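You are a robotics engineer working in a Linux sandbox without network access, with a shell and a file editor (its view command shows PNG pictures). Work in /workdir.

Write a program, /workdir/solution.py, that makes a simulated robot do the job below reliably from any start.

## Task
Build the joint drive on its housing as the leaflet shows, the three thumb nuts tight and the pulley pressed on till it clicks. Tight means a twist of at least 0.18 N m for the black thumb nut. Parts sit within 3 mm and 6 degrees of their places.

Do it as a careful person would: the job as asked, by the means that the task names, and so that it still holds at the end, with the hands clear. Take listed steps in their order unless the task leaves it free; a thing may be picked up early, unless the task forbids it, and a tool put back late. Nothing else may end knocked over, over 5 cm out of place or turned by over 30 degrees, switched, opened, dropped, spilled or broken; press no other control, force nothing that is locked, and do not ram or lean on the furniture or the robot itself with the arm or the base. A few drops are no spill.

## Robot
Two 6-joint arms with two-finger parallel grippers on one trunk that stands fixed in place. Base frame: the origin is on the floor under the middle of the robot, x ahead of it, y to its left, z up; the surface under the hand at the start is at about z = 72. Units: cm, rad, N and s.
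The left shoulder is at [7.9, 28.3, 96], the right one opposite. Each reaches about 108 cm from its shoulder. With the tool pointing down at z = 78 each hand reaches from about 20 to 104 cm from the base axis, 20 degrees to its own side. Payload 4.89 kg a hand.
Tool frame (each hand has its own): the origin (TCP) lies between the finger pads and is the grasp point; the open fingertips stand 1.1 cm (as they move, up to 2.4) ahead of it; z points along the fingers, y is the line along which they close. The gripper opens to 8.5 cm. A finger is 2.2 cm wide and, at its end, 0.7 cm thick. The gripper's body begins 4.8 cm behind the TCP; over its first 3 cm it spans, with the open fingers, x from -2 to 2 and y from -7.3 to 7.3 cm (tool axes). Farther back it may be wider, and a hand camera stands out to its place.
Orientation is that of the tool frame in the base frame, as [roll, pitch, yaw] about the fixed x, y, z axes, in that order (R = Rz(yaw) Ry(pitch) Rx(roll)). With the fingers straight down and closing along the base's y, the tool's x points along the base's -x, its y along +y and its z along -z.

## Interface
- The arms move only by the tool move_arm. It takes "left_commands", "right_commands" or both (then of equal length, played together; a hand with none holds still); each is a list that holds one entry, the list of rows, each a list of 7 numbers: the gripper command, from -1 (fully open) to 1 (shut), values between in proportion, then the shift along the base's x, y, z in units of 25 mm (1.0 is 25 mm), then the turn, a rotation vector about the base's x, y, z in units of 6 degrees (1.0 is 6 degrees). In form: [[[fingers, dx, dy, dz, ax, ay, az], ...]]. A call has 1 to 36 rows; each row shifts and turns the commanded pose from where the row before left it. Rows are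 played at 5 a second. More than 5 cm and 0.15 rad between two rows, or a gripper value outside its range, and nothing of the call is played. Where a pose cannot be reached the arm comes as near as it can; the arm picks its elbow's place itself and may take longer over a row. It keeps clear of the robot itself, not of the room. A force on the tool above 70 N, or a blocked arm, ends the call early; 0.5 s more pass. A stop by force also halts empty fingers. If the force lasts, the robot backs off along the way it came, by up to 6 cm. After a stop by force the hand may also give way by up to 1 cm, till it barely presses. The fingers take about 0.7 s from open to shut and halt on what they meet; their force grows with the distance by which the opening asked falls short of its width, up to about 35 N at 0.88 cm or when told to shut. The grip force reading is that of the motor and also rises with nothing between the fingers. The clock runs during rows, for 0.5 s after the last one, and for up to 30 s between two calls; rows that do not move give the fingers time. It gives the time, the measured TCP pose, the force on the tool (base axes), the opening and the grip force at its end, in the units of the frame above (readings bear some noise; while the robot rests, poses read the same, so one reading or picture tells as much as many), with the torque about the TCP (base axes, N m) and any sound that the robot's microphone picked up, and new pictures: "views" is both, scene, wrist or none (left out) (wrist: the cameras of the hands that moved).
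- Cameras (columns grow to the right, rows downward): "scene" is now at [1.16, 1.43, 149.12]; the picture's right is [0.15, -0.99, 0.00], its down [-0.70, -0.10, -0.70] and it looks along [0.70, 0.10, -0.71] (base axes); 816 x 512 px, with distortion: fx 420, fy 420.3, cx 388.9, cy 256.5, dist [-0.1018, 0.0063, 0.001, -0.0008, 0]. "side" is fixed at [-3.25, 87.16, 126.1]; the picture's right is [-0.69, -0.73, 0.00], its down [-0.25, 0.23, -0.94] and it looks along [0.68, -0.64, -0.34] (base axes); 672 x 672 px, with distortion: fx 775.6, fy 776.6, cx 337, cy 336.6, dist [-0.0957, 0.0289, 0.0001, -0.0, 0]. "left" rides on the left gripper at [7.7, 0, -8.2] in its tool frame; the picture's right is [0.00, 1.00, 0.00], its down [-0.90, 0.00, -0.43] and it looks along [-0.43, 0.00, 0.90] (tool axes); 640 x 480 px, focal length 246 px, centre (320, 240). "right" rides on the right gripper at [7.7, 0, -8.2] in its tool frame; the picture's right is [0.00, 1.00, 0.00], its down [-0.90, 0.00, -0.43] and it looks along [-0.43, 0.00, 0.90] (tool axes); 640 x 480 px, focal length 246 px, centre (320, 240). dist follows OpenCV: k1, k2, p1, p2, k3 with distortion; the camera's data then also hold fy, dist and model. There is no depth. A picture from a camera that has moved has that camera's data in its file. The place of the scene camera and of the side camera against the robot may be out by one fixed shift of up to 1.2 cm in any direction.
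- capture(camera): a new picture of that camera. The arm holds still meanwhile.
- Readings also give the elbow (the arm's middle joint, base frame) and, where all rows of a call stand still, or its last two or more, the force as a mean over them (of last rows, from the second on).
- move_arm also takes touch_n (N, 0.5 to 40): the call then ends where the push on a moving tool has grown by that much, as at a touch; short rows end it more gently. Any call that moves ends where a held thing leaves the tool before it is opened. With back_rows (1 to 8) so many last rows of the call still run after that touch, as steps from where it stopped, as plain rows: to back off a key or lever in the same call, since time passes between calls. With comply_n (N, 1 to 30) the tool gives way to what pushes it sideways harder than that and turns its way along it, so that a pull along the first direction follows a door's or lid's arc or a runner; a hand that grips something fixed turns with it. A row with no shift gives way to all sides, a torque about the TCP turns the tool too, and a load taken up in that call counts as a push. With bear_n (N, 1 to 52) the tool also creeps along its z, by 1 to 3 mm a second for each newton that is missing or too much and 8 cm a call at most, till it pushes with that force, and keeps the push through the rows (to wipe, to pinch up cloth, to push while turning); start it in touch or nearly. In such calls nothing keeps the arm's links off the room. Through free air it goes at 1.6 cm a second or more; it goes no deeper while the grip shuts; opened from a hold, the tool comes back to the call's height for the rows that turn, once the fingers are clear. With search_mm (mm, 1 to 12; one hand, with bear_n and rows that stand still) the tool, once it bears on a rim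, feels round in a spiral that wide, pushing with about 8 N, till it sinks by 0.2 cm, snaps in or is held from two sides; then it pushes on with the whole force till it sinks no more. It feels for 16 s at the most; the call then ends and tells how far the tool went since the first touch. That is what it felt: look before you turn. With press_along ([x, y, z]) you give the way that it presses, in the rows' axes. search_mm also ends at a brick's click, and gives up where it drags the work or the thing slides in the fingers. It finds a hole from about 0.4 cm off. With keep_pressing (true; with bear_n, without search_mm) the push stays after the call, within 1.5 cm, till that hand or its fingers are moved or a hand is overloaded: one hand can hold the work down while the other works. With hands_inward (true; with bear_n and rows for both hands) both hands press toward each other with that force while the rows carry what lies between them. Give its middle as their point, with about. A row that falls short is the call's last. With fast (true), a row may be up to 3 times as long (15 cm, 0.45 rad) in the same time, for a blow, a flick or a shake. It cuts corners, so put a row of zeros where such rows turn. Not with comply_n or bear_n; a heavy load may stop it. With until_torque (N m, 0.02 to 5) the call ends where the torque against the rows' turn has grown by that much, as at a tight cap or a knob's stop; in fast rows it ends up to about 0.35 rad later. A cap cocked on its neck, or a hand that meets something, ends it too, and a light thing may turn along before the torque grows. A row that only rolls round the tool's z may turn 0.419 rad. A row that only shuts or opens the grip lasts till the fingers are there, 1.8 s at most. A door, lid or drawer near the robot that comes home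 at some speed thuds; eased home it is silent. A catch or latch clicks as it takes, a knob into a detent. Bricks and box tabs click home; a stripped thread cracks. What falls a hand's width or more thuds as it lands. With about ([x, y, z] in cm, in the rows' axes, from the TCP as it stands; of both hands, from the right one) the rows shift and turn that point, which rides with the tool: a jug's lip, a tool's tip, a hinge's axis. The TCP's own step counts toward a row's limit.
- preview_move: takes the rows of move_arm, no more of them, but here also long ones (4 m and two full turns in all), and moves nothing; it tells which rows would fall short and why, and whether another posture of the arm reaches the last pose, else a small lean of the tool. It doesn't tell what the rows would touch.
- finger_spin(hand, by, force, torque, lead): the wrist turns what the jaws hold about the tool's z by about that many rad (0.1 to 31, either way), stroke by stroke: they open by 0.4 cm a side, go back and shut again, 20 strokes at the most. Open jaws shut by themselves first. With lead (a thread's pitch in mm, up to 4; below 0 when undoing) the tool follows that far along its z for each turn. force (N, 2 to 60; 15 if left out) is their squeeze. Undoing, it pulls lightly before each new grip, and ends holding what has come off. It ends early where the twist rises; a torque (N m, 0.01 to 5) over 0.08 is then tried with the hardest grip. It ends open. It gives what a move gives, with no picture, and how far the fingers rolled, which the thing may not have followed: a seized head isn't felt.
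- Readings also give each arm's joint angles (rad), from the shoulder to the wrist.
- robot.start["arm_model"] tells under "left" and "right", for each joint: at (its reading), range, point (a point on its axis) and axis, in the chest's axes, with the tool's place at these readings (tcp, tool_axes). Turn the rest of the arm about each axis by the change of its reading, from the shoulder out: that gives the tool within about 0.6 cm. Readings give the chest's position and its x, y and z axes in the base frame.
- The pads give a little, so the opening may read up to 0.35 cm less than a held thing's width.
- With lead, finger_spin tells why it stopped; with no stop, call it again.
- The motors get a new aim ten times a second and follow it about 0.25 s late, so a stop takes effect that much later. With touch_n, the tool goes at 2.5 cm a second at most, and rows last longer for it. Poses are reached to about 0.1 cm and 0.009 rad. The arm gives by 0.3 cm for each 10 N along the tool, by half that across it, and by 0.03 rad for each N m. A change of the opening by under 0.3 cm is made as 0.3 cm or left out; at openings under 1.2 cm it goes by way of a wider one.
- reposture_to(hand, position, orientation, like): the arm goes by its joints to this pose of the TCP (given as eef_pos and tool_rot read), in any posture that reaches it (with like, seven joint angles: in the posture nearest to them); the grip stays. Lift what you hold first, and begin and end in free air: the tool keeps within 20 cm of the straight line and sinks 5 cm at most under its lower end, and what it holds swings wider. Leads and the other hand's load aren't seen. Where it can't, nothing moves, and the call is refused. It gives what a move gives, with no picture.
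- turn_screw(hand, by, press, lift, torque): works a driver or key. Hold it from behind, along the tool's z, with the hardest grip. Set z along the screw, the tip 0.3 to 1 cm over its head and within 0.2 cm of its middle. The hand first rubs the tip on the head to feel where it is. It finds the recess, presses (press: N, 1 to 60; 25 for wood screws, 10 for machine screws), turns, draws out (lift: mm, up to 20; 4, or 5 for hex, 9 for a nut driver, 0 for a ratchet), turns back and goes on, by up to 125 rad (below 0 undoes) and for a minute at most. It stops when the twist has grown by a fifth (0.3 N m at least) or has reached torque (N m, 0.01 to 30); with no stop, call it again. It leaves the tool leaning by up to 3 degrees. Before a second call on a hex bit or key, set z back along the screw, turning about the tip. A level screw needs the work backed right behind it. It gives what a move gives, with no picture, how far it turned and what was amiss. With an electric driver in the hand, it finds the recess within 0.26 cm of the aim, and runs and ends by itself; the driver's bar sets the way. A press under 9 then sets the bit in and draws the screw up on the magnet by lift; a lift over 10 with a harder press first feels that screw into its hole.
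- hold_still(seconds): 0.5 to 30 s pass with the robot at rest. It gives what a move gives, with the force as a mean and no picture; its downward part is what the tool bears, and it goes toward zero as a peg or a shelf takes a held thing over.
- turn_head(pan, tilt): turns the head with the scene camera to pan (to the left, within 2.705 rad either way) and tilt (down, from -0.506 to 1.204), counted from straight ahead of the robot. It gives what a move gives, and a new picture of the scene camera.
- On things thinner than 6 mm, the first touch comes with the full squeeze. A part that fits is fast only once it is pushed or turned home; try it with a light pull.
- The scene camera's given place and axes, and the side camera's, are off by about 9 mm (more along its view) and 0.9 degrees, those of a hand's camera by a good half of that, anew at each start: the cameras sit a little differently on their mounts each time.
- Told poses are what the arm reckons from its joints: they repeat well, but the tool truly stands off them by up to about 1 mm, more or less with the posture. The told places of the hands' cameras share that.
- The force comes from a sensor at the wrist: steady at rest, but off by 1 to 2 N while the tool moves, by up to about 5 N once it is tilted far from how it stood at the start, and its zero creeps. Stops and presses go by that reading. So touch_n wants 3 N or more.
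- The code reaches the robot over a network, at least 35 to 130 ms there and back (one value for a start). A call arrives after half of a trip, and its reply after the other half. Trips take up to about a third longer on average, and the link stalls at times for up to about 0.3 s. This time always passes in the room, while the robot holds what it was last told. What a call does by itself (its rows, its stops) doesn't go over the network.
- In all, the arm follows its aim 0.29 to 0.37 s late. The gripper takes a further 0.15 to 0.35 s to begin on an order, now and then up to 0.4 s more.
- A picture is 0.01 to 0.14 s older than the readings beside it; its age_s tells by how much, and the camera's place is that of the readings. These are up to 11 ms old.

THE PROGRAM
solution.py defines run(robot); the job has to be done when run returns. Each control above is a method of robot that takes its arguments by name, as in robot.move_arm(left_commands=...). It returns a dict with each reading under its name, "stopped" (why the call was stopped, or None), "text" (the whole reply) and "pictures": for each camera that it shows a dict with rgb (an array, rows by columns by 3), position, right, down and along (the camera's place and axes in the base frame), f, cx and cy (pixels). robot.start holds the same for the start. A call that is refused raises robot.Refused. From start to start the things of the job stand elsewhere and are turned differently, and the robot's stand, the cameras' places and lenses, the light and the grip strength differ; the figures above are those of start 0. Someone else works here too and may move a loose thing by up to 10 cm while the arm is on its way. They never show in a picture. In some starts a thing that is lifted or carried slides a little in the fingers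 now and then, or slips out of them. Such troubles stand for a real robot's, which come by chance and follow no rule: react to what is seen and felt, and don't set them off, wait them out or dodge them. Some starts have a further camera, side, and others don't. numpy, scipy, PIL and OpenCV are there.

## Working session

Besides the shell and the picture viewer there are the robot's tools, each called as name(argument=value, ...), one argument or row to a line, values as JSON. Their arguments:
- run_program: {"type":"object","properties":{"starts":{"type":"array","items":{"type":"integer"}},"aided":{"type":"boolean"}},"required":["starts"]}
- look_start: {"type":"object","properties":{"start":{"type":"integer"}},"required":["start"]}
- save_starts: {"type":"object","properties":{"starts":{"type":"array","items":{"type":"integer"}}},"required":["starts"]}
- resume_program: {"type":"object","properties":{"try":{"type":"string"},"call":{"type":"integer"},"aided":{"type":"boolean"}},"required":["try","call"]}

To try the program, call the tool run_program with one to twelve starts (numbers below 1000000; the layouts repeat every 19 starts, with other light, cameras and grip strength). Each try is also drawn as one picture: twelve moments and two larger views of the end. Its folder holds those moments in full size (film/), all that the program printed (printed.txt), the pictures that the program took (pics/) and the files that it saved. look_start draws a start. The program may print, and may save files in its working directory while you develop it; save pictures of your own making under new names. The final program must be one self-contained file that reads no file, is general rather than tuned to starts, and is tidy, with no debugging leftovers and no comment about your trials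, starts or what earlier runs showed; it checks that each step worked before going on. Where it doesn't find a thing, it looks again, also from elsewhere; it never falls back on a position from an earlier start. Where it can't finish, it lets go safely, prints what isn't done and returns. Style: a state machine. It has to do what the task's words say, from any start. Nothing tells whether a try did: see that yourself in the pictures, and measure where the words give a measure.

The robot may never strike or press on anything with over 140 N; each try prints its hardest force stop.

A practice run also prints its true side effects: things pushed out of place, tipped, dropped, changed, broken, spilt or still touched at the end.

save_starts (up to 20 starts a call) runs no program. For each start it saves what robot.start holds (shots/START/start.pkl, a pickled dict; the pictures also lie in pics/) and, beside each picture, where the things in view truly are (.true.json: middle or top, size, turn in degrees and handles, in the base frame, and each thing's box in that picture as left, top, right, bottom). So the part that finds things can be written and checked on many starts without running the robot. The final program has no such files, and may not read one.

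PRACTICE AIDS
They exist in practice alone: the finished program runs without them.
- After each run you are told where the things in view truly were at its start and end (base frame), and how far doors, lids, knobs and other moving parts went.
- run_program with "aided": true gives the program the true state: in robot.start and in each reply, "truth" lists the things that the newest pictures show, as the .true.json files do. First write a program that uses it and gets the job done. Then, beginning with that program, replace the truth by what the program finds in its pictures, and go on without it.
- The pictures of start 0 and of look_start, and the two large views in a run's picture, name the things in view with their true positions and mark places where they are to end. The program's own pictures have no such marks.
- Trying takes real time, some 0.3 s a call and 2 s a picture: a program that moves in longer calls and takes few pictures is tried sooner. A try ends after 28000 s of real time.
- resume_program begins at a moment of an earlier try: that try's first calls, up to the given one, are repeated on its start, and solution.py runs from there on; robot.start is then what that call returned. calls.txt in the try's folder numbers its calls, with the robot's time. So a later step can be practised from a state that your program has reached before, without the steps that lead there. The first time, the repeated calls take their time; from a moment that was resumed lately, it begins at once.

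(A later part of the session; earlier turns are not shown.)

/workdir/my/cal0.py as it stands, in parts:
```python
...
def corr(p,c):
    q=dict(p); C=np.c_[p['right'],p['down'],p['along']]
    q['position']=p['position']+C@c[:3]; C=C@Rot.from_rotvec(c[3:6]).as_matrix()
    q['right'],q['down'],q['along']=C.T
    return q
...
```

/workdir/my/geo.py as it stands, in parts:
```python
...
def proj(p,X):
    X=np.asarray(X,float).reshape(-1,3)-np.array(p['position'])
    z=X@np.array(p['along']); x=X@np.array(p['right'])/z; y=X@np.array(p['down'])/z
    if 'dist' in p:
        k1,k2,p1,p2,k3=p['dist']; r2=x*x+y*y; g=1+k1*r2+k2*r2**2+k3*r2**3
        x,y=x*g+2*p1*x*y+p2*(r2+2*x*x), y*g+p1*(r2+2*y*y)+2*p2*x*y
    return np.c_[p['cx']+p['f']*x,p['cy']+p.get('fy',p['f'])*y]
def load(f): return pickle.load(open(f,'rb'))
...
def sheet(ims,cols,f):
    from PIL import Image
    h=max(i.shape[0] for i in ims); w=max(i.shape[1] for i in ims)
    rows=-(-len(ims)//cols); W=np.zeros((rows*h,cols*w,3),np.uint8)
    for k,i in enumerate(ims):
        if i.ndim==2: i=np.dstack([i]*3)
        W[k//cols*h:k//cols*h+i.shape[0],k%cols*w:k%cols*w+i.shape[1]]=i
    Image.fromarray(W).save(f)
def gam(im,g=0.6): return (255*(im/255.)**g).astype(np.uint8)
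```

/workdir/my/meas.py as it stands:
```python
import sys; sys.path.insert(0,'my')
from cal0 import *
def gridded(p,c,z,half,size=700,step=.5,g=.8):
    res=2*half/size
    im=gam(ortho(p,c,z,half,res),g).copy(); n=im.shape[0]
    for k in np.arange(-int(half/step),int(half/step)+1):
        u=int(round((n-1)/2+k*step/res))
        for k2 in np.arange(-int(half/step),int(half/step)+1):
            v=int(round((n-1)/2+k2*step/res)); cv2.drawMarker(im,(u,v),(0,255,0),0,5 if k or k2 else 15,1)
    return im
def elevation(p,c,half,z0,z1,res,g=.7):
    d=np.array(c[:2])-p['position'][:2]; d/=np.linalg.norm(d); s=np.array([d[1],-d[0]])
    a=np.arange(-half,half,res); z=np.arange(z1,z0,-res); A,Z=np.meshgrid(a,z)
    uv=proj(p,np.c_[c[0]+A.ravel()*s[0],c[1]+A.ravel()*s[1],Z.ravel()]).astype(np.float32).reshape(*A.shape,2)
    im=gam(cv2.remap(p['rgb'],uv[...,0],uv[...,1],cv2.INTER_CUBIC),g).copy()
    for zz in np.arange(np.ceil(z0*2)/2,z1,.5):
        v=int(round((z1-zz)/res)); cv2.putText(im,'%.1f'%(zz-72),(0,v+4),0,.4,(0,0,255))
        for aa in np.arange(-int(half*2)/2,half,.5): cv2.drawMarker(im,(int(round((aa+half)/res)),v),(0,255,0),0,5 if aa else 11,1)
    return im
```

View /workdir/my/a.png

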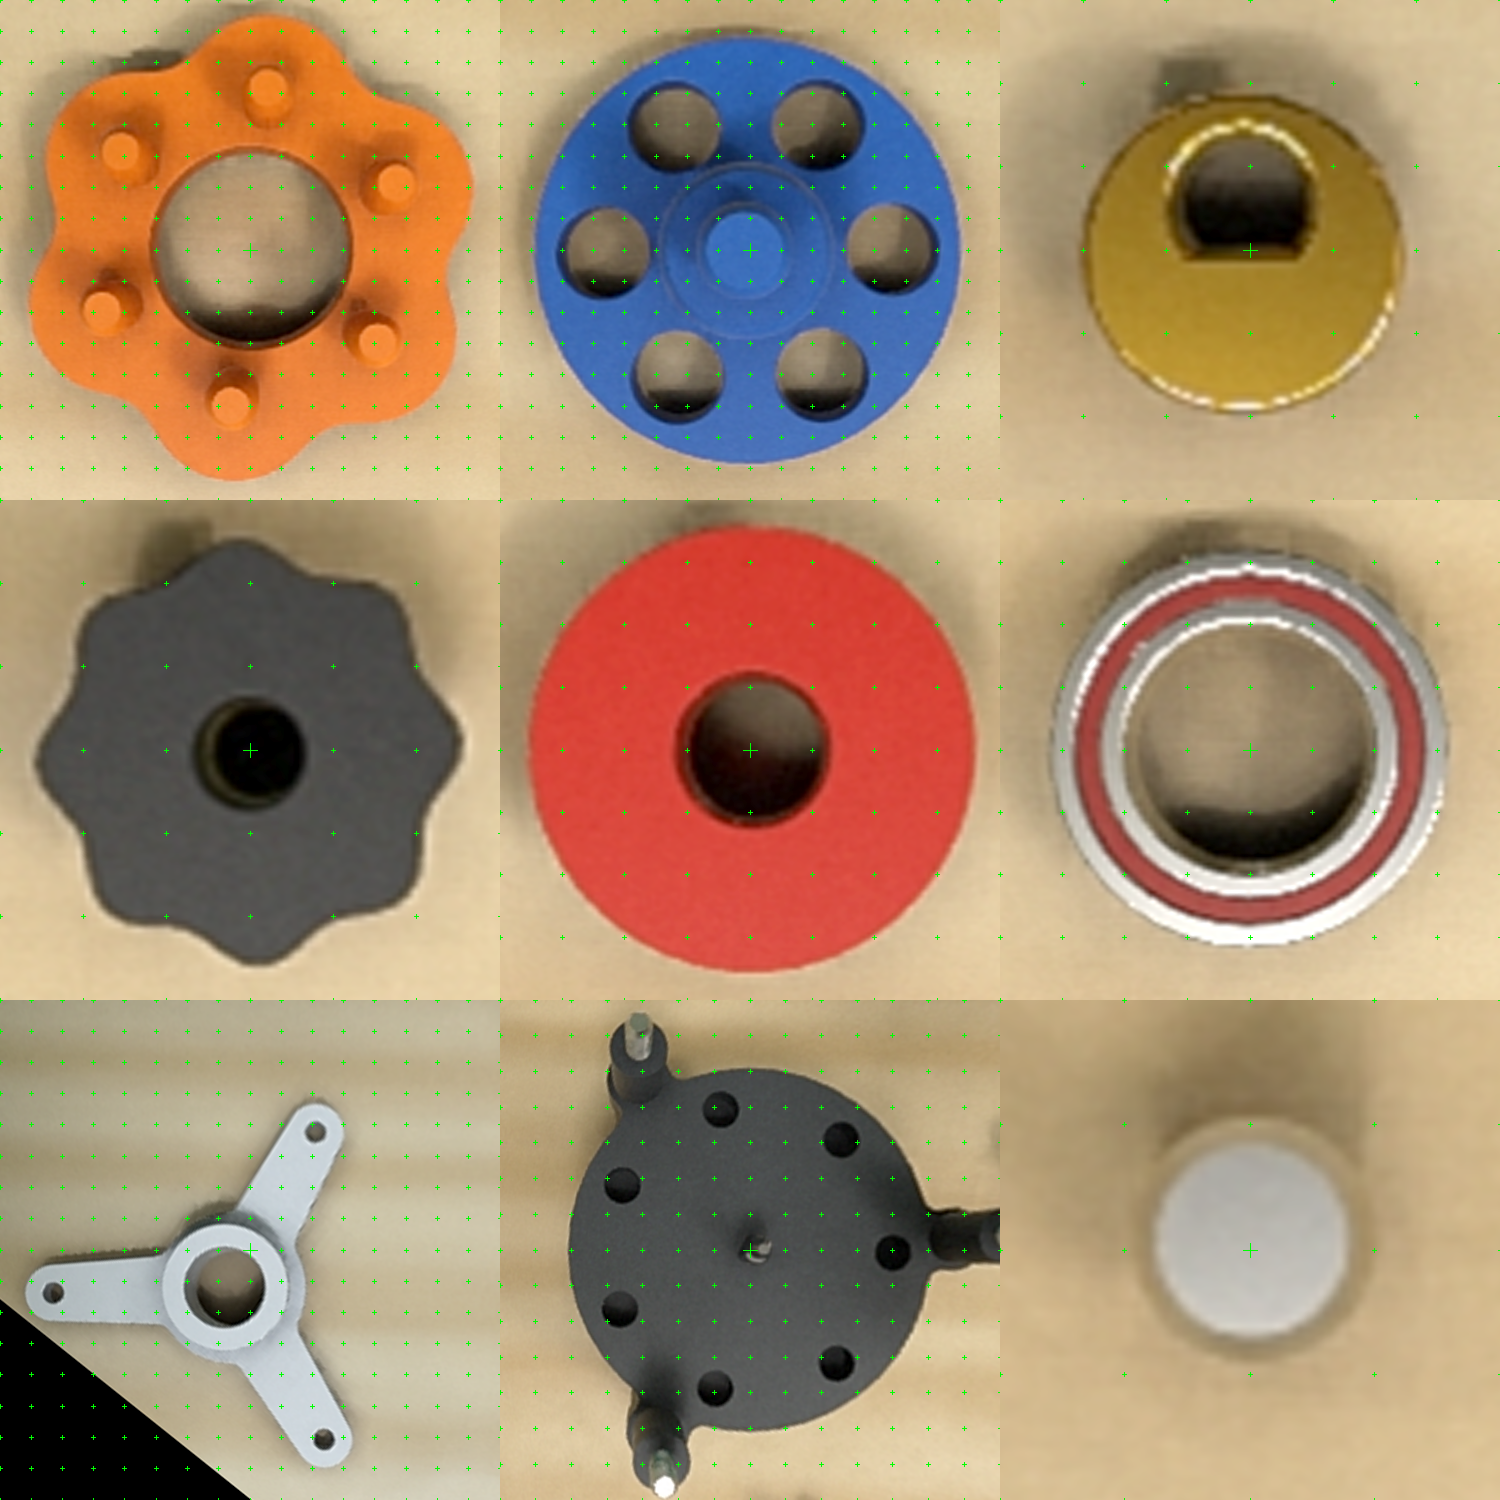

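```bash
cd /workdir; cat > my/m3.py <<'EOF'
import sys; sys.path.insert(0,'my')
from meas import *
R='runs/005_start16/'; x=np.load('my/cal_right16.npy'); x0=np.load('my/cal_left0.npy')
def L(n):
    q=corr(load(R+n+'.pkl'),x[:6]); q['position']=q['position']-[0,0,.16]; return q
cov=corr(load('runs/003_start0/cover_top.pkl'),x0[:6])
def radial(p,c,z,f,r0,r1,sign,n=360):
    a=np.arange(n)*2*np.pi/n; r=np.arange(r0,r1,.01)
    F=f(*p['rgb'].astype(np.float32).transpose(2,0,1))
    X=np.stack([c[0]+np.outer(np.cos(a),r),c[1]+np.outer(np.sin(a),r),np.full((n,len(r)),z)],-1)
    uv=proj(p,X); v=ndi.map_coordinates(F,uv.T[::-1],order=1).reshape(n,-1)
    g=ndi.gaussian_filter1d(v,3,axis=1,order=1)*sign
    return a,r[g.argmax(1)]
def circ(p,c,z,f,r0,r1,sign):
    c=np.array(c,float)
    for i in range(3):
        a,r=radial(p,c,z,f,r0,r1,sign)
        s=least_squares(lambda k:k[0]+k[1]*np.cos(a)+k[2]*np.sin(a)-r,[r.mean(),0,0],loss='soft_l1',f_scale=.02).x; c+=s[1:]
    return c,round(s[0],3)
lum=lambda r,g,b:r+g+b
org=lambda r,g,b:(r-b)/(r+g+b+100)
p=L('disc_top'); c,r=circ(p,[81.5,-25.8],73,org,1.3,1.9,1); print('bore',c,r)
a,r=radial(p,c,73,org,2.9,4,-1); a=a-np.radians(-157)
A=np.stack([np.cos(6*k*a) for k in range(4)]+[np.sin(6*a)],1); print('disc',np.linalg.lstsq(A,r,rcond=None)[0], r.min(),r.max())
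for k in range(6):
    t=np.radians(-157+30+60*k); cc,r=circ(p,c+2.3*np.array([np.cos(t),np.sin(t)]),74.2,lum,.1,.4,-1); print(' peg',np.hypot(*(cc-c)).round(3),r,end='')
print()
blu=lambda r,g,b:(b-r)/(r+g+b+100)
p=L('flange_top'); c,r=circ(p,[74.1,-38.2],72.7,blu,3,3.8,-1); print('flange',c,r)
for k in range(6):
    t=np.radians(-59+30+60*k); cc,r=circ(p,c+2.3*np.array([np.cos(t),np.sin(t)]),72.7,blu,.5,1,1); print(' hole',np.hypot(*(cc-c)).round(3),r,end='')
print()
bra=lambda r,g,b:(r+g-2*b)/(r+g+b+100)
p=L('cam_top'); c,r=circ(p,[72.1,-16.9],73,bra,.8,1.2,-1); print('cam',c,r)
a,r=radial(p,c+[.3,0],73,bra,.2,.6,1,24); print(r)
a,r=radial(p,c+[.3,0],73,lum,.2,.6,1,24); print(r)
p=L('nut_top'); c,r=circ(p,[62,-13.3],74,lum,1,1.5,1); print('nut',c,r,circ(p,c,74,lum,.2,.5,1))
a,r=radial(p,c,74,lum,1,1.5,1); a=a-np.radians(-42)
A=np.stack([np.cos(8*k*a) for k in range(3)]+[np.sin(8*a)],1); print('nut',np.linalg.lstsq(A,r,rcond=None)[0], r.min(),r.max())
red=lambda r,g,b:(r-g)/(r+g+b+100)
p=L('pulley_top'); print('pulley',circ(p,[65.1,-28.9],73.6,red,1.5,2.1,-1),circ(p,[65.1,-28.9],73.6,lum,.4,.9,1))
p=L('bear_top'); print('seal',circ(p,[67.2,3.2],73,red,1.1,1.6,-1),circ(p,[67.2,3.2],73,red,1,1.4,1))
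p=L('pin_top'); print('pin',circ(p,[59.83,6.7],74.4,blu,.2,.6,-1))
hs=[]
for k in range(3):
    t=np.radians(-118+90+120*k); cc,r=circ(cov,np.array([91.0,33.5])+5.8*np.array([np.cos(t),np.sin(t)]),72.6,blu,.1,.7,1); hs.append(cc); print(cc,r)
hs=np.array(hs); c=hs.mean(0); print(c,np.hypot(*(hs-c).T))
for z in (73.7,73.8): print(z,circ(cov,c,z,blu,1,1.5,1),circ(cov,c,z,lum,1.6,2.0,-1))
p=L('h4'); print('rim',circ(p,x[6:8],77.5,lum,4.8,5.4,1))
# gripper side view needed later
cs=corr(load('runs/003_start0/cover_side.pkl'),x0[:6])
sheet([elevation(cs,c,6.5,70,75,.012)],1,'my/a.png')
EOF
python3 my/m3.py
```

```text
bore [ 81.506 -25.837] 1.547
disc [ 3.487 -0.287 -0.041 -0.001 -0.011] 3.1099999999999954 3.7699999999999814
 peg 2.294 0.28 peg 2.298 0.264 peg 2.328 0.265 peg 2.328 0.268 peg 2.309 0.268 peg 2.281 0.269
flange [ 74.083 -38.162] 3.39
 hole 2.276 0.686 hole 2.262 0.693 hole 2.261 0.701 hole 2.279 0.715 hole 2.28 0.715 hole 2.28 0.702
cam [ 72.11  -16.842] 0.939
[0.35 0.46 0.47 0.32 0.48 0.34 0.36 0.38 0.41 0.38 0.35 0.31 0.3  0.3  0.33 0.4  0.41 0.4  0.38 0.38 0.36 0.49 0.48 0.47]
[0.41 0.39 0.4  0.39 0.4  0.39 0.41 0.45 0.47 0.49 0.43 0.38 0.37 0.39 0.43 0.5  0.46 0.45 0.43 0.44 0.42 0.41 0.4  0.39]
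nut [ 62.012 -13.286] 1.225 (array([ 61.971, -13.291]), np.float64(0.343))
nut [1.228 0.056 0.001 0.013] 1.11 1.4400000000000004
pulley (array([ 65.107, -28.916]), np.float64(1.779)) (array([ 65.099, -28.921]), np.float64(0.627))
seal (array([67.196,  3.199]), np.float64(1.39)) (array([67.209,  3.202]), np.float64(1.203))
pin (array([59.835,  6.691]), np.float64(0.391))
[96.049 30.894] 0.249
[90.927 39.185] 0.204
[86.273 30.63 ] 0.262
[91.083 33.57 ] [5.641 5.617 5.637]
73.7 (array([91.091, 33.624]), np.float64(1.157)) (array([91.081, 33.612]), np.float64(1.893))
73.8 (array([91.09 , 33.606]), np.float64(1.151)) (array([91.079, 33.595]), np.float64(1.883))
rim (array([81.541, -1.744]), np.float64(5.093))
```

View /workdir/my/a.png

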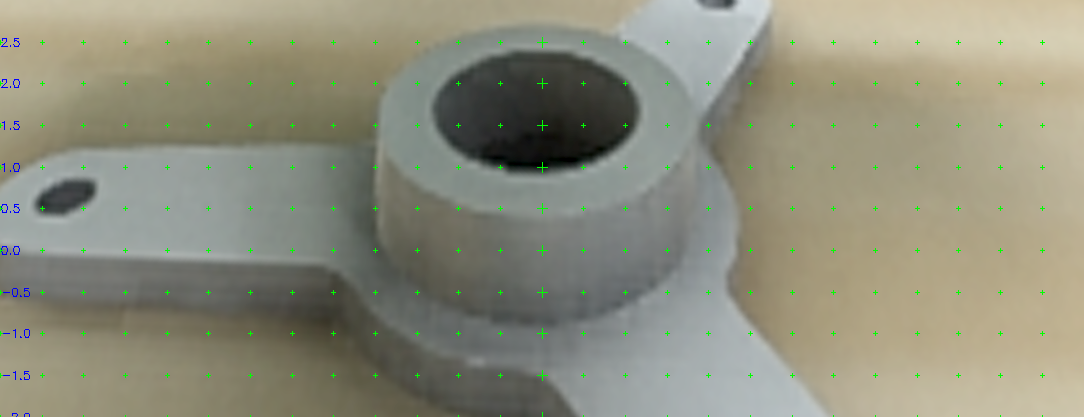

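```bash
mkdir -p /workdir/src; cd /workdir/src; cat > 10_geometry.py <<'EOF'
# ---------------------------------------------------------------- geometry

DOWN = np.diag([-1.0, 1.0, -1.0])


def frame(position=(0, 0, 0), turn=(0, 0, 0)):
    """A 4 x 4 pose from a position and a rotation vector."""
    pose = np.eye(4)
    pose[:3, :3] = Rotation.from_rotvec(turn).as_matrix()
    pose[:3, 3] = position
    return pose


def upright(x, y, z, yaw=0.0):
    return frame((x, y, z), (0, 0, yaw))


def apply(pose, points):
    return np.asarray(points, float) @ pose[:3, :3].T + pose[:3, 3]


def yaw_of(pose):
    return math.atan2(pose[1, 0], pose[0, 0])


def tilt_of(pose):
    return math.acos(min(1.0, pose[2, 2]))


def wrap(angle, period=TAU):
    return (angle + period / 2) % period - period / 2


def polar(radius, angle):
    return np.stack([radius * np.cos(angle), radius * np.sin(angle)], -1)


def unit(vectors):
    return vectors / np.maximum(np.linalg.norm(vectors, axis=-1, keepdims=True), 1e-9)


def tool_frame(stance):
    """The tool's pose for a stance (x, y, z, yaw, lean); a lean points the fingers away from the camera."""
    x, y, z, yaw, lean = stance
    pose = upright(x, y, z, yaw) @ frame(turn=(0, -lean, 0))
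    pose[:3, :3] = pose[:3, :3] @ DOWN
    return pose


def stance_of(pose):
    yaw = math.atan2(-pose[0, 1], pose[1, 1])
    lean = math.atan2(pose[:2, 2] @ polar(1, yaw), -pose[2, 2])
    return np.array([*pose[:3, 3], yaw, lean])


def tip_reach(opening):
    """How far the fingertips stand ahead of the TCP at an opening."""
    return math.sqrt(5.75 ** 2 - (opening / 2 - 0.56) ** 2) - 3.35


def hits_columns(columns, eye, points, near, far, grow=0.0):
    """Whether the lines eye + t (point - eye), near < t < far, meet upright columns (x, y, r, low, high)."""
    if len(columns) == 0:
        return np.zeros(len(points), bool)
    way = (points - eye)[:, None, :]
    rise = np.where(np.abs(way[..., 2]) < 1e-6, 1e-6, way[..., 2])
    t_low, t_high = (columns[:, 3] - grow - eye[2]) / rise, (columns[:, 4] + grow - eye[2]) / rise
    first, last = np.maximum(np.minimum(t_low, t_high), near), np.minimum(np.maximum(t_low, t_high), far)
    offset = columns[:, :2] - eye[:2]
    nearest = (offset * way[..., :2]).sum(-1) / np.maximum((way[..., :2] ** 2).sum(-1), 1e-9)
    miss = np.clip(nearest, first, np.maximum(first, last))[..., None] * way[..., :2] - offset
    return ((first < last) & ((miss ** 2).sum(-1) < (columns[:, 2] + grow) ** 2)).any(1)


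def hits_boxes(boxes, eye, points):
    """Whether the lines from the eye to the points pass through boxes (least corner, greatest corner)."""
    way = (points - eye)[:, None, :]
    way = np.where(np.abs(way) < 1e-6, 1e-6, way)
    one, other = (boxes[:, 0] - eye) / way, (boxes[:, 1] - eye) / way
    first, last = np.minimum(one, other).max(-1), np.maximum(one, other).min(-1)
    return (np.maximum(first, 0) < np.minimum(last, 1)).any(1)


def finger_boxes(opening):
    """Boxes round the two fingers and the gripper's body, in the tool frame."""
    half, tip = opening / 2, tip_reach(opening)
    side = [((-1.15, half, tip - 3.9), (1.15, half + 0.8, tip + 0.05)),
            ((-1.0, half + 0.5, tip - 3.9), (1.0, half + 1.5, tip - 1.6)),
            ((-2.0, half - 0.3, tip - 6.0), (2.0, half + 3.2, tip - 3.7)),
            ((-2.0, 0.0, -8.0), (2.0, 5.9 + 0.35 * half, -3.6))]
    mirrored = [((a[0], -b[1], a[2]), (b[0], -a[1], b[2])) for a, b in side]
    return np.array(side + mirrored)


EOF
cat > 20_shapes.py <<'EOF'
# ---------------------------------------------------------------- the parts

PLATE = 5.5
PIN_RING = 4.0
POST_RING = 5.7
SHOULDER = 7.8
STUD_TOP = 9.2
THROW = 0.3
PEG_RING = 2.3
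PIN_ANGLES = np.arange(7) * TAU / 7
POST_ANGLES = np.radians([90.0, 210.0, 330.0])
PEG_ANGLES = np.radians(30.0) + np.arange(6) * TAU / 6

# Each tint is greater on a part than beside it.
TINTS = {
    "dark": lambda r, g, b: -0.30 * np.log(r + g + b + 60),
    "light": lambda r, g, b: 0.50 * np.log(r + g + b + 60),
    "orange": lambda r, g, b: (1.5 * r - 0.5 * g - b) / (r + g + b + 100),
    "blue": lambda r, g, b: (b - r) / (r + g + b + 100),
    "red": lambda r, g, b: 1.5 * (r - g) / (r + g + b + 100),
    "brass": lambda r, g, b: (r + g - 2 * b) / (r + g + b + 100),
    "grey": lambda r, g, b: 2.5 * (b - r) / (r + g + b + 30),
    "white": lambda r, g, b: (3.0 * b - 2.0 * r) / (r + g + b + 250),
}


class Wall:
    """An upright wall round a closed outline. Without height it is a mark or a hole's rim on a top face."""

    def __init__(self, outline, low, high, tint, hollow=False, axis=None):
        ahead = unit(np.roll(outline, -1, 0) - np.roll(outline, 1, 0))
        self.outline, self.low, self.high, self.tint, self.axis = outline, low, high, tint, axis
        self.outward = ahead[:, ::-1] * ([-1, 1] if hollow else [1, -1])

    def samples(self, eye):
        """Points of the wall's silhouette, with the way along it and the way out of the part."""
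        facing = ((eye[:2] - self.outline) * self.outward).sum(1) > 0
        points = np.c_[self.outline, np.where(facing == (eye[2] > self.low), self.low, self.high)]
        outward = np.c_[self.outward, np.zeros(len(points))]
        along = np.cross(outward, [0, 0, 1])
        if self.axis is not None and self.high - self.low > 0.7:
            centre, radius = self.axis
            offset = eye[:2] - centre
            distance = np.linalg.norm(offset)
            if distance > 3 * radius:
                heights = np.arange(self.low + 0.15, self.high - 0.1, 0.2)
                angles = math.atan2(offset[1], offset[0]) + np.array([-1, 1]) * math.acos(radius / distance)
                flank = np.repeat(polar(1, angles), len(heights), 0)
                points = np.r_[points, np.c_[centre + radius * flank, np.tile(heights, 2)]]
                outward = np.r_[outward, np.c_[flank, np.zeros(len(flank))]]
                along = np.r_[along, np.tile([0, 0, 1], (len(flank), 1))]
        return points, along, outward


def turns(count):
    return np.arange(count) * TAU / count


def round_wall(centre, radius, low, high, tint, hollow=False):
    outline = np.asarray(centre) + polar(radius, turns(int(12 + 22 * radius)))
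    return Wall(outline, low, high, tint, hollow, None if hollow else (np.asarray(centre), radius))


def rim(centre, radius, height, tint):
    return round_wall(centre, radius, height, height, tint, hollow=True)


class Shape:
    """A kind of thing: the walls that pictures show of it, and columns (x, y, r, low, high) that fill it."""

    def __init__(self, name, walls, columns, symmetry):
        self.name, self.walls, self.columns, self.symmetry = name, walls, np.array(columns, float), symmetry
        self.radius = (np.hypot(*self.columns[:, :2].T) + self.columns[:, 2]).max()
        self.height = self.columns[:, 4].max()

    def edges(self, eye):
        """The edges seen from a point in the shape's frame: points, along, outward and tint of each sample."""
        parts = [wall.samples(eye) for wall in self.walls]
        points, along, outward = (np.concatenate(field) for field in zip(*parts))
        counts = [len(part[0]) for part in parts]
        tints = np.repeat([list(TINTS).index(wall.tint) for wall in self.walls], counts)
        flat = np.repeat([wall.low == wall.high for wall in self.walls], counts)
        lifted = points + np.where(flat[:, None], [0, 0, 0.03], 0.1 * outward)
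        hidden = hits_columns(self.columns, eye, lifted, 0, 1) | (~flat & hits_columns(self.columns, eye, lifted, 1, 9))
        return points[~hidden], along[~hidden], outward[~hidden], tints[~hidden]


def make_housing(holes):
    posts = polar(POST_RING, POST_ANGLES)
    stack = [(0.75, 0.0, 4.3), (0.85, 4.3, PLATE), (0.67, PLATE, SHOULDER)]
    walls = [round_wall((0, 0), 5.1, 4.3, PLATE, "dark")]
    walls += [round_wall(post, *piece, "dark") for post in posts for piece in stack]
    walls += [rim(polar(PIN_RING, PIN_ANGLES[k]), 0.51, PLATE, "light") for k in holes]
    columns = [(0, 0, 5.1, 4.3, PLATE), (0, 0, 2.8, 0.6, 4.3), (0, 0, 0.35, PLATE, PLATE + 1.7)]
    columns += [(*post, *piece) for post in posts for piece in stack + [(0.3, SHOULDER, STUD_TOP)]]
    return Shape("housing", walls, columns, TAU)


def make_cam():
    keyhole = polar(0.44, turns(28))
    keyhole[:, 0] = np.minimum(keyhole[:, 0], 0.35) - THROW
    walls = [round_wall((0, 0), 0.96, 0.03, 0.97, "brass"), Wall(keyhole, 1.0, 1.0, "brass", hollow=True)]
    return Shape("cam", walls, [(0, 0, 0.96, 0, 1.0)], TAU)


def make_bearing():
    walls = [round_wall((0, 0), 1.4, 1.0, 1.0, "red"), rim((0, 0), 1.2, 1.0, "red")]
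    return Shape("bearing", walls, [(0, 0, 1.6, 0, 1.0)], 0)


def make_disc():
    angles = turns(120)
    outline = polar(3.48 - 0.29 * np.cos(6 * angles) - 0.035 * np.cos(12 * angles), angles)
    columns = [(0, 0, 3.1, 0, 1.0)] + [(*lobe, 1.1, 0, 1.0) for lobe in polar(2.6, PEG_ANGLES)]
    columns += [(*peg, 0.4, 1.0, 2.2) for peg in polar(PEG_RING, PEG_ANGLES)]
    return Shape("disc", [Wall(outline, 0, 1.0, "orange"), rim((0, 0), 1.62, 1.0, "orange")], columns, TAU / 6)


def make_flange():
    walls = [round_wall((0, 0), 3.4, 0, 0.7, "blue")]
    walls += [rim(hole, 0.73, 0.7, "blue") for hole in polar(PEG_RING, PEG_ANGLES)]
    return Shape("flange", walls, [(0, 0, 3.4, 0, 0.7), (0, 0, 1.2, 0.7, 3.0), (0, 0, 0.6, 3.0, 4.2)], TAU / 6)


def make_cover():
    flank = np.linspace((2.0, -1.1), (POST_RING, -0.85), 16, endpoint=False)
    end = (POST_RING, 0) + polar(0.85, np.linspace(-TAU / 4, TAU / 4, 13))
    arm = np.r_[flank, end, flank[::-1] * (1, -1), polar(2.28, np.radians(np.linspace(36, 84, 9)))]
    outline = np.concatenate([arm @ upright(0, 0, 0, angle)[:2, :2].T for angle in POST_ANGLES])
    walls = [Wall(outline, 0, 0.55, "white"), rim((0, 0), 1.23, 1.75, "white")]
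    walls += [rim(hole, 0.3, 0.55, "white") for hole in polar(POST_RING, POST_ANGLES)]
    columns = [(0, 0, 2.25, 0, 0.55), (0, 0, 1.9, 0.55, 1.75)]
    columns += [(*polar(out, angle), 0.85, 0, 0.55) for angle in POST_ANGLES for out in np.linspace(2.7, POST_RING, 5)]
    return Shape("cover", walls, columns, TAU / 3)


def make_nut():
    angles = turns(64)
    walls = [Wall(polar(1.23 + 0.06 * np.cos(8 * angles), angles), 0.8, 2.0, "dark"), rim((0, 0), 0.34, 2.0, "light")]
    return Shape("nut", walls, [(0, 0, 1.17, 0.8, 2.0), (0, 0, 0.7, 0, 0.8)], TAU / 8)


def make_pin():
    walls = [round_wall((0, 0), 0.5, 0.12, 2.25, "grey"), round_wall((0, 0), 0.39, 2.4, 2.4, "grey")]
    return Shape("pin", walls, [(0, 0, 0.5, 0, 2.25), (0, 0, 0.39, 2.25, 2.4)], 0)


def make_pulley():
    walls = [round_wall((0, 0), 1.79, 0, 1.6, "red"), rim((0, 0), 0.63, 1.6, "red")]
    return Shape("pulley", walls, [(0, 0, 1.79, 0, 1.6)], 0)


SHAPES = {shape.name: shape for shape in (
    make_housing(range(7)), make_cam(), make_bearing(), make_pin(), make_disc(), make_flange(), make_cover(),
    make_nut(), make_pulley())}


EOF
cat > 30_vision.py <<'EOF'
# ---------------------------------------------------------------- seeing parts

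CAMERA_MOUNT = frame((7.68, 0, -8.2), (0, -0.4443, 0)) @ frame(turn=(0, 0, TAU / 4))


class View:
    """A hand camera's picture, with the poses of the tool and of the camera as it was taken."""

    def __init__(self, picture, opening, correction):
        self.rgb = picture["rgb"].astype(np.float32)
        self.focal, self.centre = picture["f"], np.array([picture["cx"], picture["cy"]])
        self.told = np.eye(4)
        axes = np.c_[picture["right"], picture["down"], picture["along"]]
        self.told[:3, :3], self.told[:3, 3] = Rotation.from_matrix(axes).as_matrix(), picture["position"]
        self.tool = self.told @ inv(CAMERA_MOUNT)
        self.opening = opening
        self.correct(correction)
        self.layers = {}

    def correct(self, correction):
        self.camera = self.told @ correction
        self.eye = self.camera[:3, 3]

    def project(self, points):
        local = (points - self.eye) @ self.camera[:3, :3]
        return self.centre + self.focal * local[..., :2] / np.maximum(local[..., 2:], 0.1)

    def on_level(self, pixels, height):
        flat = (np.asarray(pixels, float) - self.centre) / self.focal
        rays = np.concatenate([flat, np.ones_like(flat[..., :1])], -1) @ self.camera[:3, :3].T
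        return self.eye + rays * (height - self.eye[2]) / np.minimum(rays[..., 2:], -1e-3)

    def sample(self, tints, pixels):
        """The tints' values at pixels; the first axis of both runs over the edge samples."""
        values = np.zeros(pixels.shape[:-1], np.float32)
        for index in np.unique(tints):
            if index not in self.layers:
                self.layers[index] = list(TINTS.values())[index](*cv2.split(cv2.GaussianBlur(self.rgb, (0, 0), 0.6)))
            at = pixels[tints == index]
            values[tints == index] = ndimage.map_coordinates(
                self.layers[index], [at[..., 1], at[..., 0]], order=1, mode="nearest")
        return values

    def shows(self, points, others=()):
        """Which points are in the picture and hidden neither by the fingers nor by others (shape, pose)."""
        pixels = self.project(points)
        seen = ((pixels > 4) & (pixels < np.array(self.rgb.shape[1::-1]) - 5)).all(1)
        to_tool = inv(self.tool)
        seen &= ~hits_boxes(finger_boxes(self.opening), apply(to_tool, self.eye), apply(to_tool, points))
        for shape, pose in others:
            to_shape = inv(pose)
            seen &= ~hits_columns(shape.columns, apply(to_shape, self.eye), apply(to_shape, points), 0, 0.985, 0.1)
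        return seen

    def edges(self, shape, pose, others=()):
        """A shape's visible edge samples: points in its own frame, their pixels, outward normals and tints."""
        points, along, outward, tints = shape.edges(apply(inv(pose), self.eye))
        seen = self.shows(apply(pose, points), others)
        points, along, outward, tints = points[seen], along[seen], outward[seen], tints[seen]
        pixels, ahead, out = (self.project(apply(pose, points + 0.02 * way)) for way in (0, along, outward))
        normals = unit(ahead - pixels)[:, ::-1] * [1, -1]
        return points, pixels, normals * np.sign((normals * (out - pixels)).sum(1))[:, None], tints

    def match(self, shape, pose, others, span):
        """Finds each edge sample in the picture within span pixels: points, found pixels, normals, weights."""
        points, pixels, normals, tints = self.edges(shape, pose, others)
        steps = np.arange(-span - 1.5, span + 1.51, 0.25)
        profile = self.sample(tints, pixels[:, None] + steps[:, None] * normals[:, None])
        fall = -4 * ndimage.gaussian_filter1d(profile, 2.0, axis=1, order=1)
        best = 6 + (fall * np.exp(-0.5 * (steps / span) ** 2))[:, 6:-6].argmax(1)
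        rows = np.arange(len(points))
        for _ in range(3):
            best += np.sign(fall[rows, best + 1] - fall[rows, best - 1]).astype(int) * (
                np.maximum(fall[rows, best + 1], fall[rows, best - 1]) > fall[rows, best])
        before, peak, after = fall[rows, best - 1], fall[rows, best], fall[rows, best + 1]
        between = np.clip(0.5 * (before - after) / np.minimum(before - 2 * peak + after, -1e-9), -0.5, 0.5)
        found = pixels + (steps[best] + 0.25 * between)[:, None] * normals
        return points, found, normals, np.clip((peak - 0.006) / 0.025, 0, 1)


Fit = namedtuple("Fit", "pose score count")


def refine(views, shape, pose, spread, others=(), spans=(5, 3, 2, 1.5)):
    """Fits a shape to the edges in views; spread is how far it may differ in shift and in turn (base axes)."""
    spread = np.array(spread, float)
    free = np.flatnonzero(spread)
    start, change = pose, np.zeros(6)

    def moved(by):
        result = frame(turn=by[3:]) @ start
        result[:3, 3] = start[:3, 3] + by[:3]
        return result

    def errors(by):
        placed = moved(by)
        return np.concatenate([((view.project(apply(placed, points)) - found) * normals).sum(1)
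                               for view, (points, found, normals, _) in zip(views, matches)])

    for span in spans:
        matches = [view.match(shape, moved(change), others, span) for view in views]
        strength = np.concatenate([match[3] for match in matches])
        if len(strength) < 8:
            return Fit(start, 0.0, 0)
        for _ in range(5):
            error = errors(change)
            slope = np.stack([(errors(change + 1e-4 * np.eye(6)[k]) - error) / 1e-4 for k in free], 1)
            weight = strength / (1 + (error / (0.3 * span)) ** 2)
            prior = 1 / spread[free] ** 2
            change[free] -= np.linalg.solve(slope.T @ (weight[:, None] * slope) + np.diag(prior),
                                            slope.T @ (weight * error) + prior * change[free])
    score = float(np.mean(strength * (np.abs(errors(change)) < 0.9)))
    return Fit(moved(change), score, len(strength))


def sweep(view, shape, pose, reach, others=(), turning=True):
    """The pose within reach of a guess, at any yaw, where a shape's edges show the most contrast."""
    step = 1.6 * np.linalg.norm(pose[:3, 3] - view.eye) / view.focal
    yaws = [0.0]
    if turning and shape.symmetry:
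        count = int(np.clip(shape.symmetry * shape.radius / (4 * step), 4, 60))
        yaws = np.arange(count) * shape.symmetry / count
    best, best_pose = -np.inf, pose
    grid = np.arange(-round(reach / step), round(reach / step) + 1) * step
    shifts = np.stack([*np.meshgrid(grid, grid), np.zeros((len(grid),) * 2)], -1).reshape(-1, 3)
    for yaw in yaws:
        turned = pose @ upright(0, 0, 0, yaw)
        points, _, normals, tints = view.edges(shape, turned, others)
        if len(points) < 8:
            continue
        keep = np.linspace(0, len(points) - 1, min(len(points), 90)).astype(int)
        pixels = view.project(apply(turned, points[keep])[:, None] + shifts)
        inside, outside = (view.sample(tints[keep], pixels + side * normals[keep, None]) for side in (-1.5, 1.5))
        contrast = np.tanh((inside - outside) / 0.08).mean(0)
        if contrast.max() > best:
            best, best_pose = contrast.max(), frame(shifts[contrast.argmax()]) @ turned
    return best_pose


EOF
cat > 00_head.py <<'EOF'
"""Builds the joint drive."""
import math
from collections import namedtuple

import cv2
import numpy as np
from numpy.linalg import inv
from scipy import ndimage
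from scipy.optimize import least_squares
from scipy.spatial.transform import Rotation

TAU = 2 * math.pi


EOF
cd ..; cat > build.sh <<'EOF'
#!/bin/bash
cd /workdir; cat src/*.py > drive.py
EOF
chmod +x build.sh; ./build.sh
cat > my/dv.py <<'EOF'
import sys; sys.path.insert(0,'/workdir'); sys.path.insert(0,'/workdir/my')
from drive import *
from geo import load, sheet, gam
import time
np.set_printoptions(precision=3,suppress=True,linewidth=200)
def overlay(view,items,size=500,half=None,g=.75,centre=None):
    """items: list of (shape,pose,others)"""
    E=[view.match(s,p,o,1.5)+(view.edges(s,p,o)[1],) for s,p,o in items]
    px=np.concatenate([e[4] for e in E]) if len(E) else np.zeros((0,2))
    if len(px)==0: px=np.array([[220,140],[420,340.]])
    c=(px.min(0)+px.max(0))/2 if centre is None else np.array(centre,float); half=half or max(np.ptp(px,axis=0).max()/2*1.15+6,18); k=size/2/half
    M=np.array([[k,0,size/2-k*c[0]],[0,k,size/2-k*c[1]]])
    im=gam(np.clip(cv2.warpAffine(view.rgb,M,(size,size),flags=cv2.INTER_CUBIC),0,255),g).copy()
    for pts,f,n,w,p in E:
        for a,b,ww in zip(p,f,w):
            ok=ww>.4 and np.linalg.norm(a-b)<.9
            cv2.circle(im,tuple(np.round((M@[*a,1])*16).astype(int)),20,(0,255,0) if ok else (255,0,255),-1,cv2.LINE_AA,4)
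    return im
def label(im,t):
    im=im.copy(); cv2.putText(im,t,(3,14),0,.45,(0,0,0),3); cv2.putText(im,t,(3,14),0,.45,(255,255,0),1); return im
def desc(P): return '%.3f %.3f %.3f yaw %.1f tilt %.1f'%(*P[:3,3],math.degrees(yaw_of(P)),math.degrees(tilt_of(P)))
EOF
cat > my/t1.py <<'EOF'
from dv import *
R='runs/005_start16/'; x=np.load('my/cal_right16.npy'); C=frame(x[:3],x[3:6]); x0=np.load('my/cal_left0.npy'); C0=frame(x0[:3],x0[3:6])
def V(n,R=R,C=C): p=load(R+n+'.pkl'); return View(p,p['opening'],C)
print(inv(frame(load(R+'h0.pkl')['tcp']))@V('h0').tool)
ims=[]
for name,views,c in [('housing',[V('h0')],[81,-1.4]),('housing',[V('h3')],[81,-1.4]),('housing',[V('h5')],[81,-1.4]),('cam',[V('cam_top'),V('cam_side')],[72.1,-16.9]),('bearing',[V('bear_top'),V('bear_side')],[67.2,3.2]),('disc',[V('disc_side'),V('disc_top')],[81.5,-25.8]),
   ('flange',[V('flange_side'),V('flange_top')],[74.1,-38.2]),('nut',[V('nut_side'),V('nut_top')],[62,-13.3]),('pulley',[V('pulley_side'),V('pulley_top')],[65.1,-28.9]),('pin',[V('pin_side'),V('pin_top')],[59.8,6.7]),
   ('cover',[V('cover_top','runs/003_start0/',C0),V('cover_side','runs/003_start0/',C0)],[91.3,33.4]),('cover',[V('cover_side','runs/003_start0/',C0),V('cover_top','runs/003_start0/',C0)],[91.3,33.4])]:
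    s=SHAPES[name]; t=time.time()
    P=sweep(views[0],s,upright(*c,72.1 if name!='cover' else 72),1.0); t1=time.time()
    f=refine(views,s,P,(1,1,.3,0,0,.3 if s.symmetry else 0))
    print(name,desc(P),'|',desc(f.pose),round(f.score,2),f.count,round(t1-t,2),round(time.time()-t1,2))
    ims.append(overlay(views[0],[(s,f.pose,())],400))
sheet(ims,4,'my/a.png')
EOF
PYTHONPATH=my python3 my/t1.py
```

```text
Traceback (most recent call last):
  File "/workdir/my/t1.py", line 1, in <module>
    from dv import *
  File "/workdir/my/dv.py", line 2, in <module>
    from drive import *
  File "/workdir/drive.py", line 5, in <module>
    import cv2
ModuleNotFoundError: No module named 'cv2'
```

View /workdir/my/a.png

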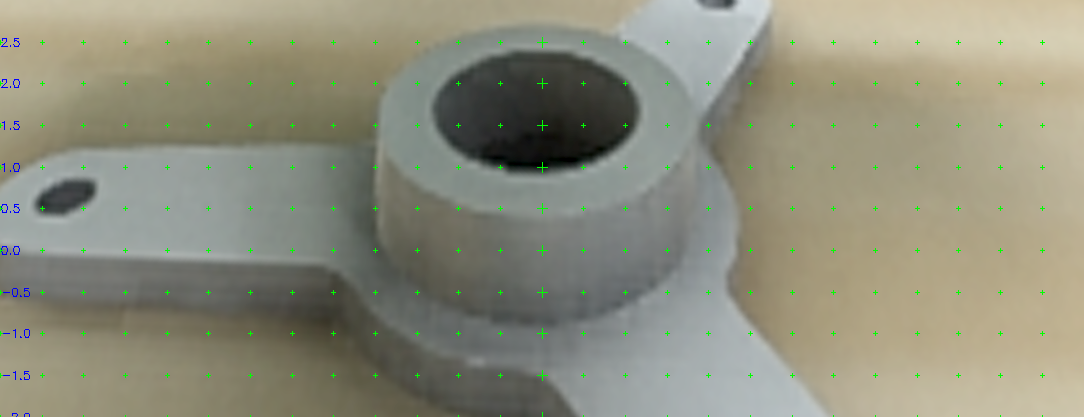

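```bash
cd /workdir; python3 my/t1.py
```

```text
[[-1.    -0.001  0.002 -0.001]
 [-0.001  1.     0.     0.013]
 [-0.002  0.    -1.     0.058]
 [ 0.     0.     0.     1.   ]]
housing 81.442 -1.842 72.100 yaw 66.0 tilt 0.0 | 81.524 -1.746 72.139 yaw 63.0 tilt 0.0 0.92 443 0.28 0.02
housing 81.511 -1.655 72.100 yaw 66.0 tilt 0.0 | 81.515 -1.753 72.152 yaw 63.0 tilt 0.0 0.89 439 0.3 0.02
housing 81.510 -1.910 72.100 yaw -54.0 tilt 0.0 | 81.625 -1.764 72.142 yaw -57.3 tilt 0.0 0.6 356 0.3 0.02
cam 72.100 -16.826 72.100 yaw 180.0 tilt 0.0 | 72.154 -16.829 72.121 yaw 177.6 tilt 0.0 0.66 130 0.1 0.01
bearing 67.200 3.200 72.100 yaw 0.0 tilt 0.0 | 67.203 3.204 72.123 yaw 0.0 tilt 0.0 0.88 160 0.01 0.01
disc 81.694 -25.800 72.100 yaw 20.0 tilt 0.0 | 81.543 -25.815 72.168 yaw 23.4 tilt 0.0 0.65 303 0.04 0.02
flange 74.197 -38.200 72.100 yaw 0.0 tilt 0.0 | 74.099 -38.164 72.147 yaw 0.8 tilt 0.0 0.68 462 0.04 0.02
nut 62.194 -13.300 72.100 yaw 0.0 tilt 0.0 | 61.988 -13.287 72.094 yaw 3.3 tilt 0.0 0.75 155 0.02 0.02
pulley 65.391 -28.900 72.100 yaw 0.0 tilt 0.0 | 65.108 -28.912 72.057 yaw 0.0 tilt 0.0 0.54 166 0.01 0.01
pin 59.800 6.603 72.100 yaw 0.0 tilt 0.0 | 59.839 6.691 72.038 yaw 0.0 tilt 0.0 0.43 95 0.01 0.01
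cover 91.036 33.664 72.000 yaw 0.0 tilt 0.0 | 91.063 33.622 72.044 yaw 1.6 tilt 0.0 0.77 487 0.09 0.02
cover 91.087 33.613 72.000 yaw 0.0 tilt 0.0 | 91.063 33.622 72.044 yaw 1.6 tilt 0.0 0.77 487 0.13 0.03
```

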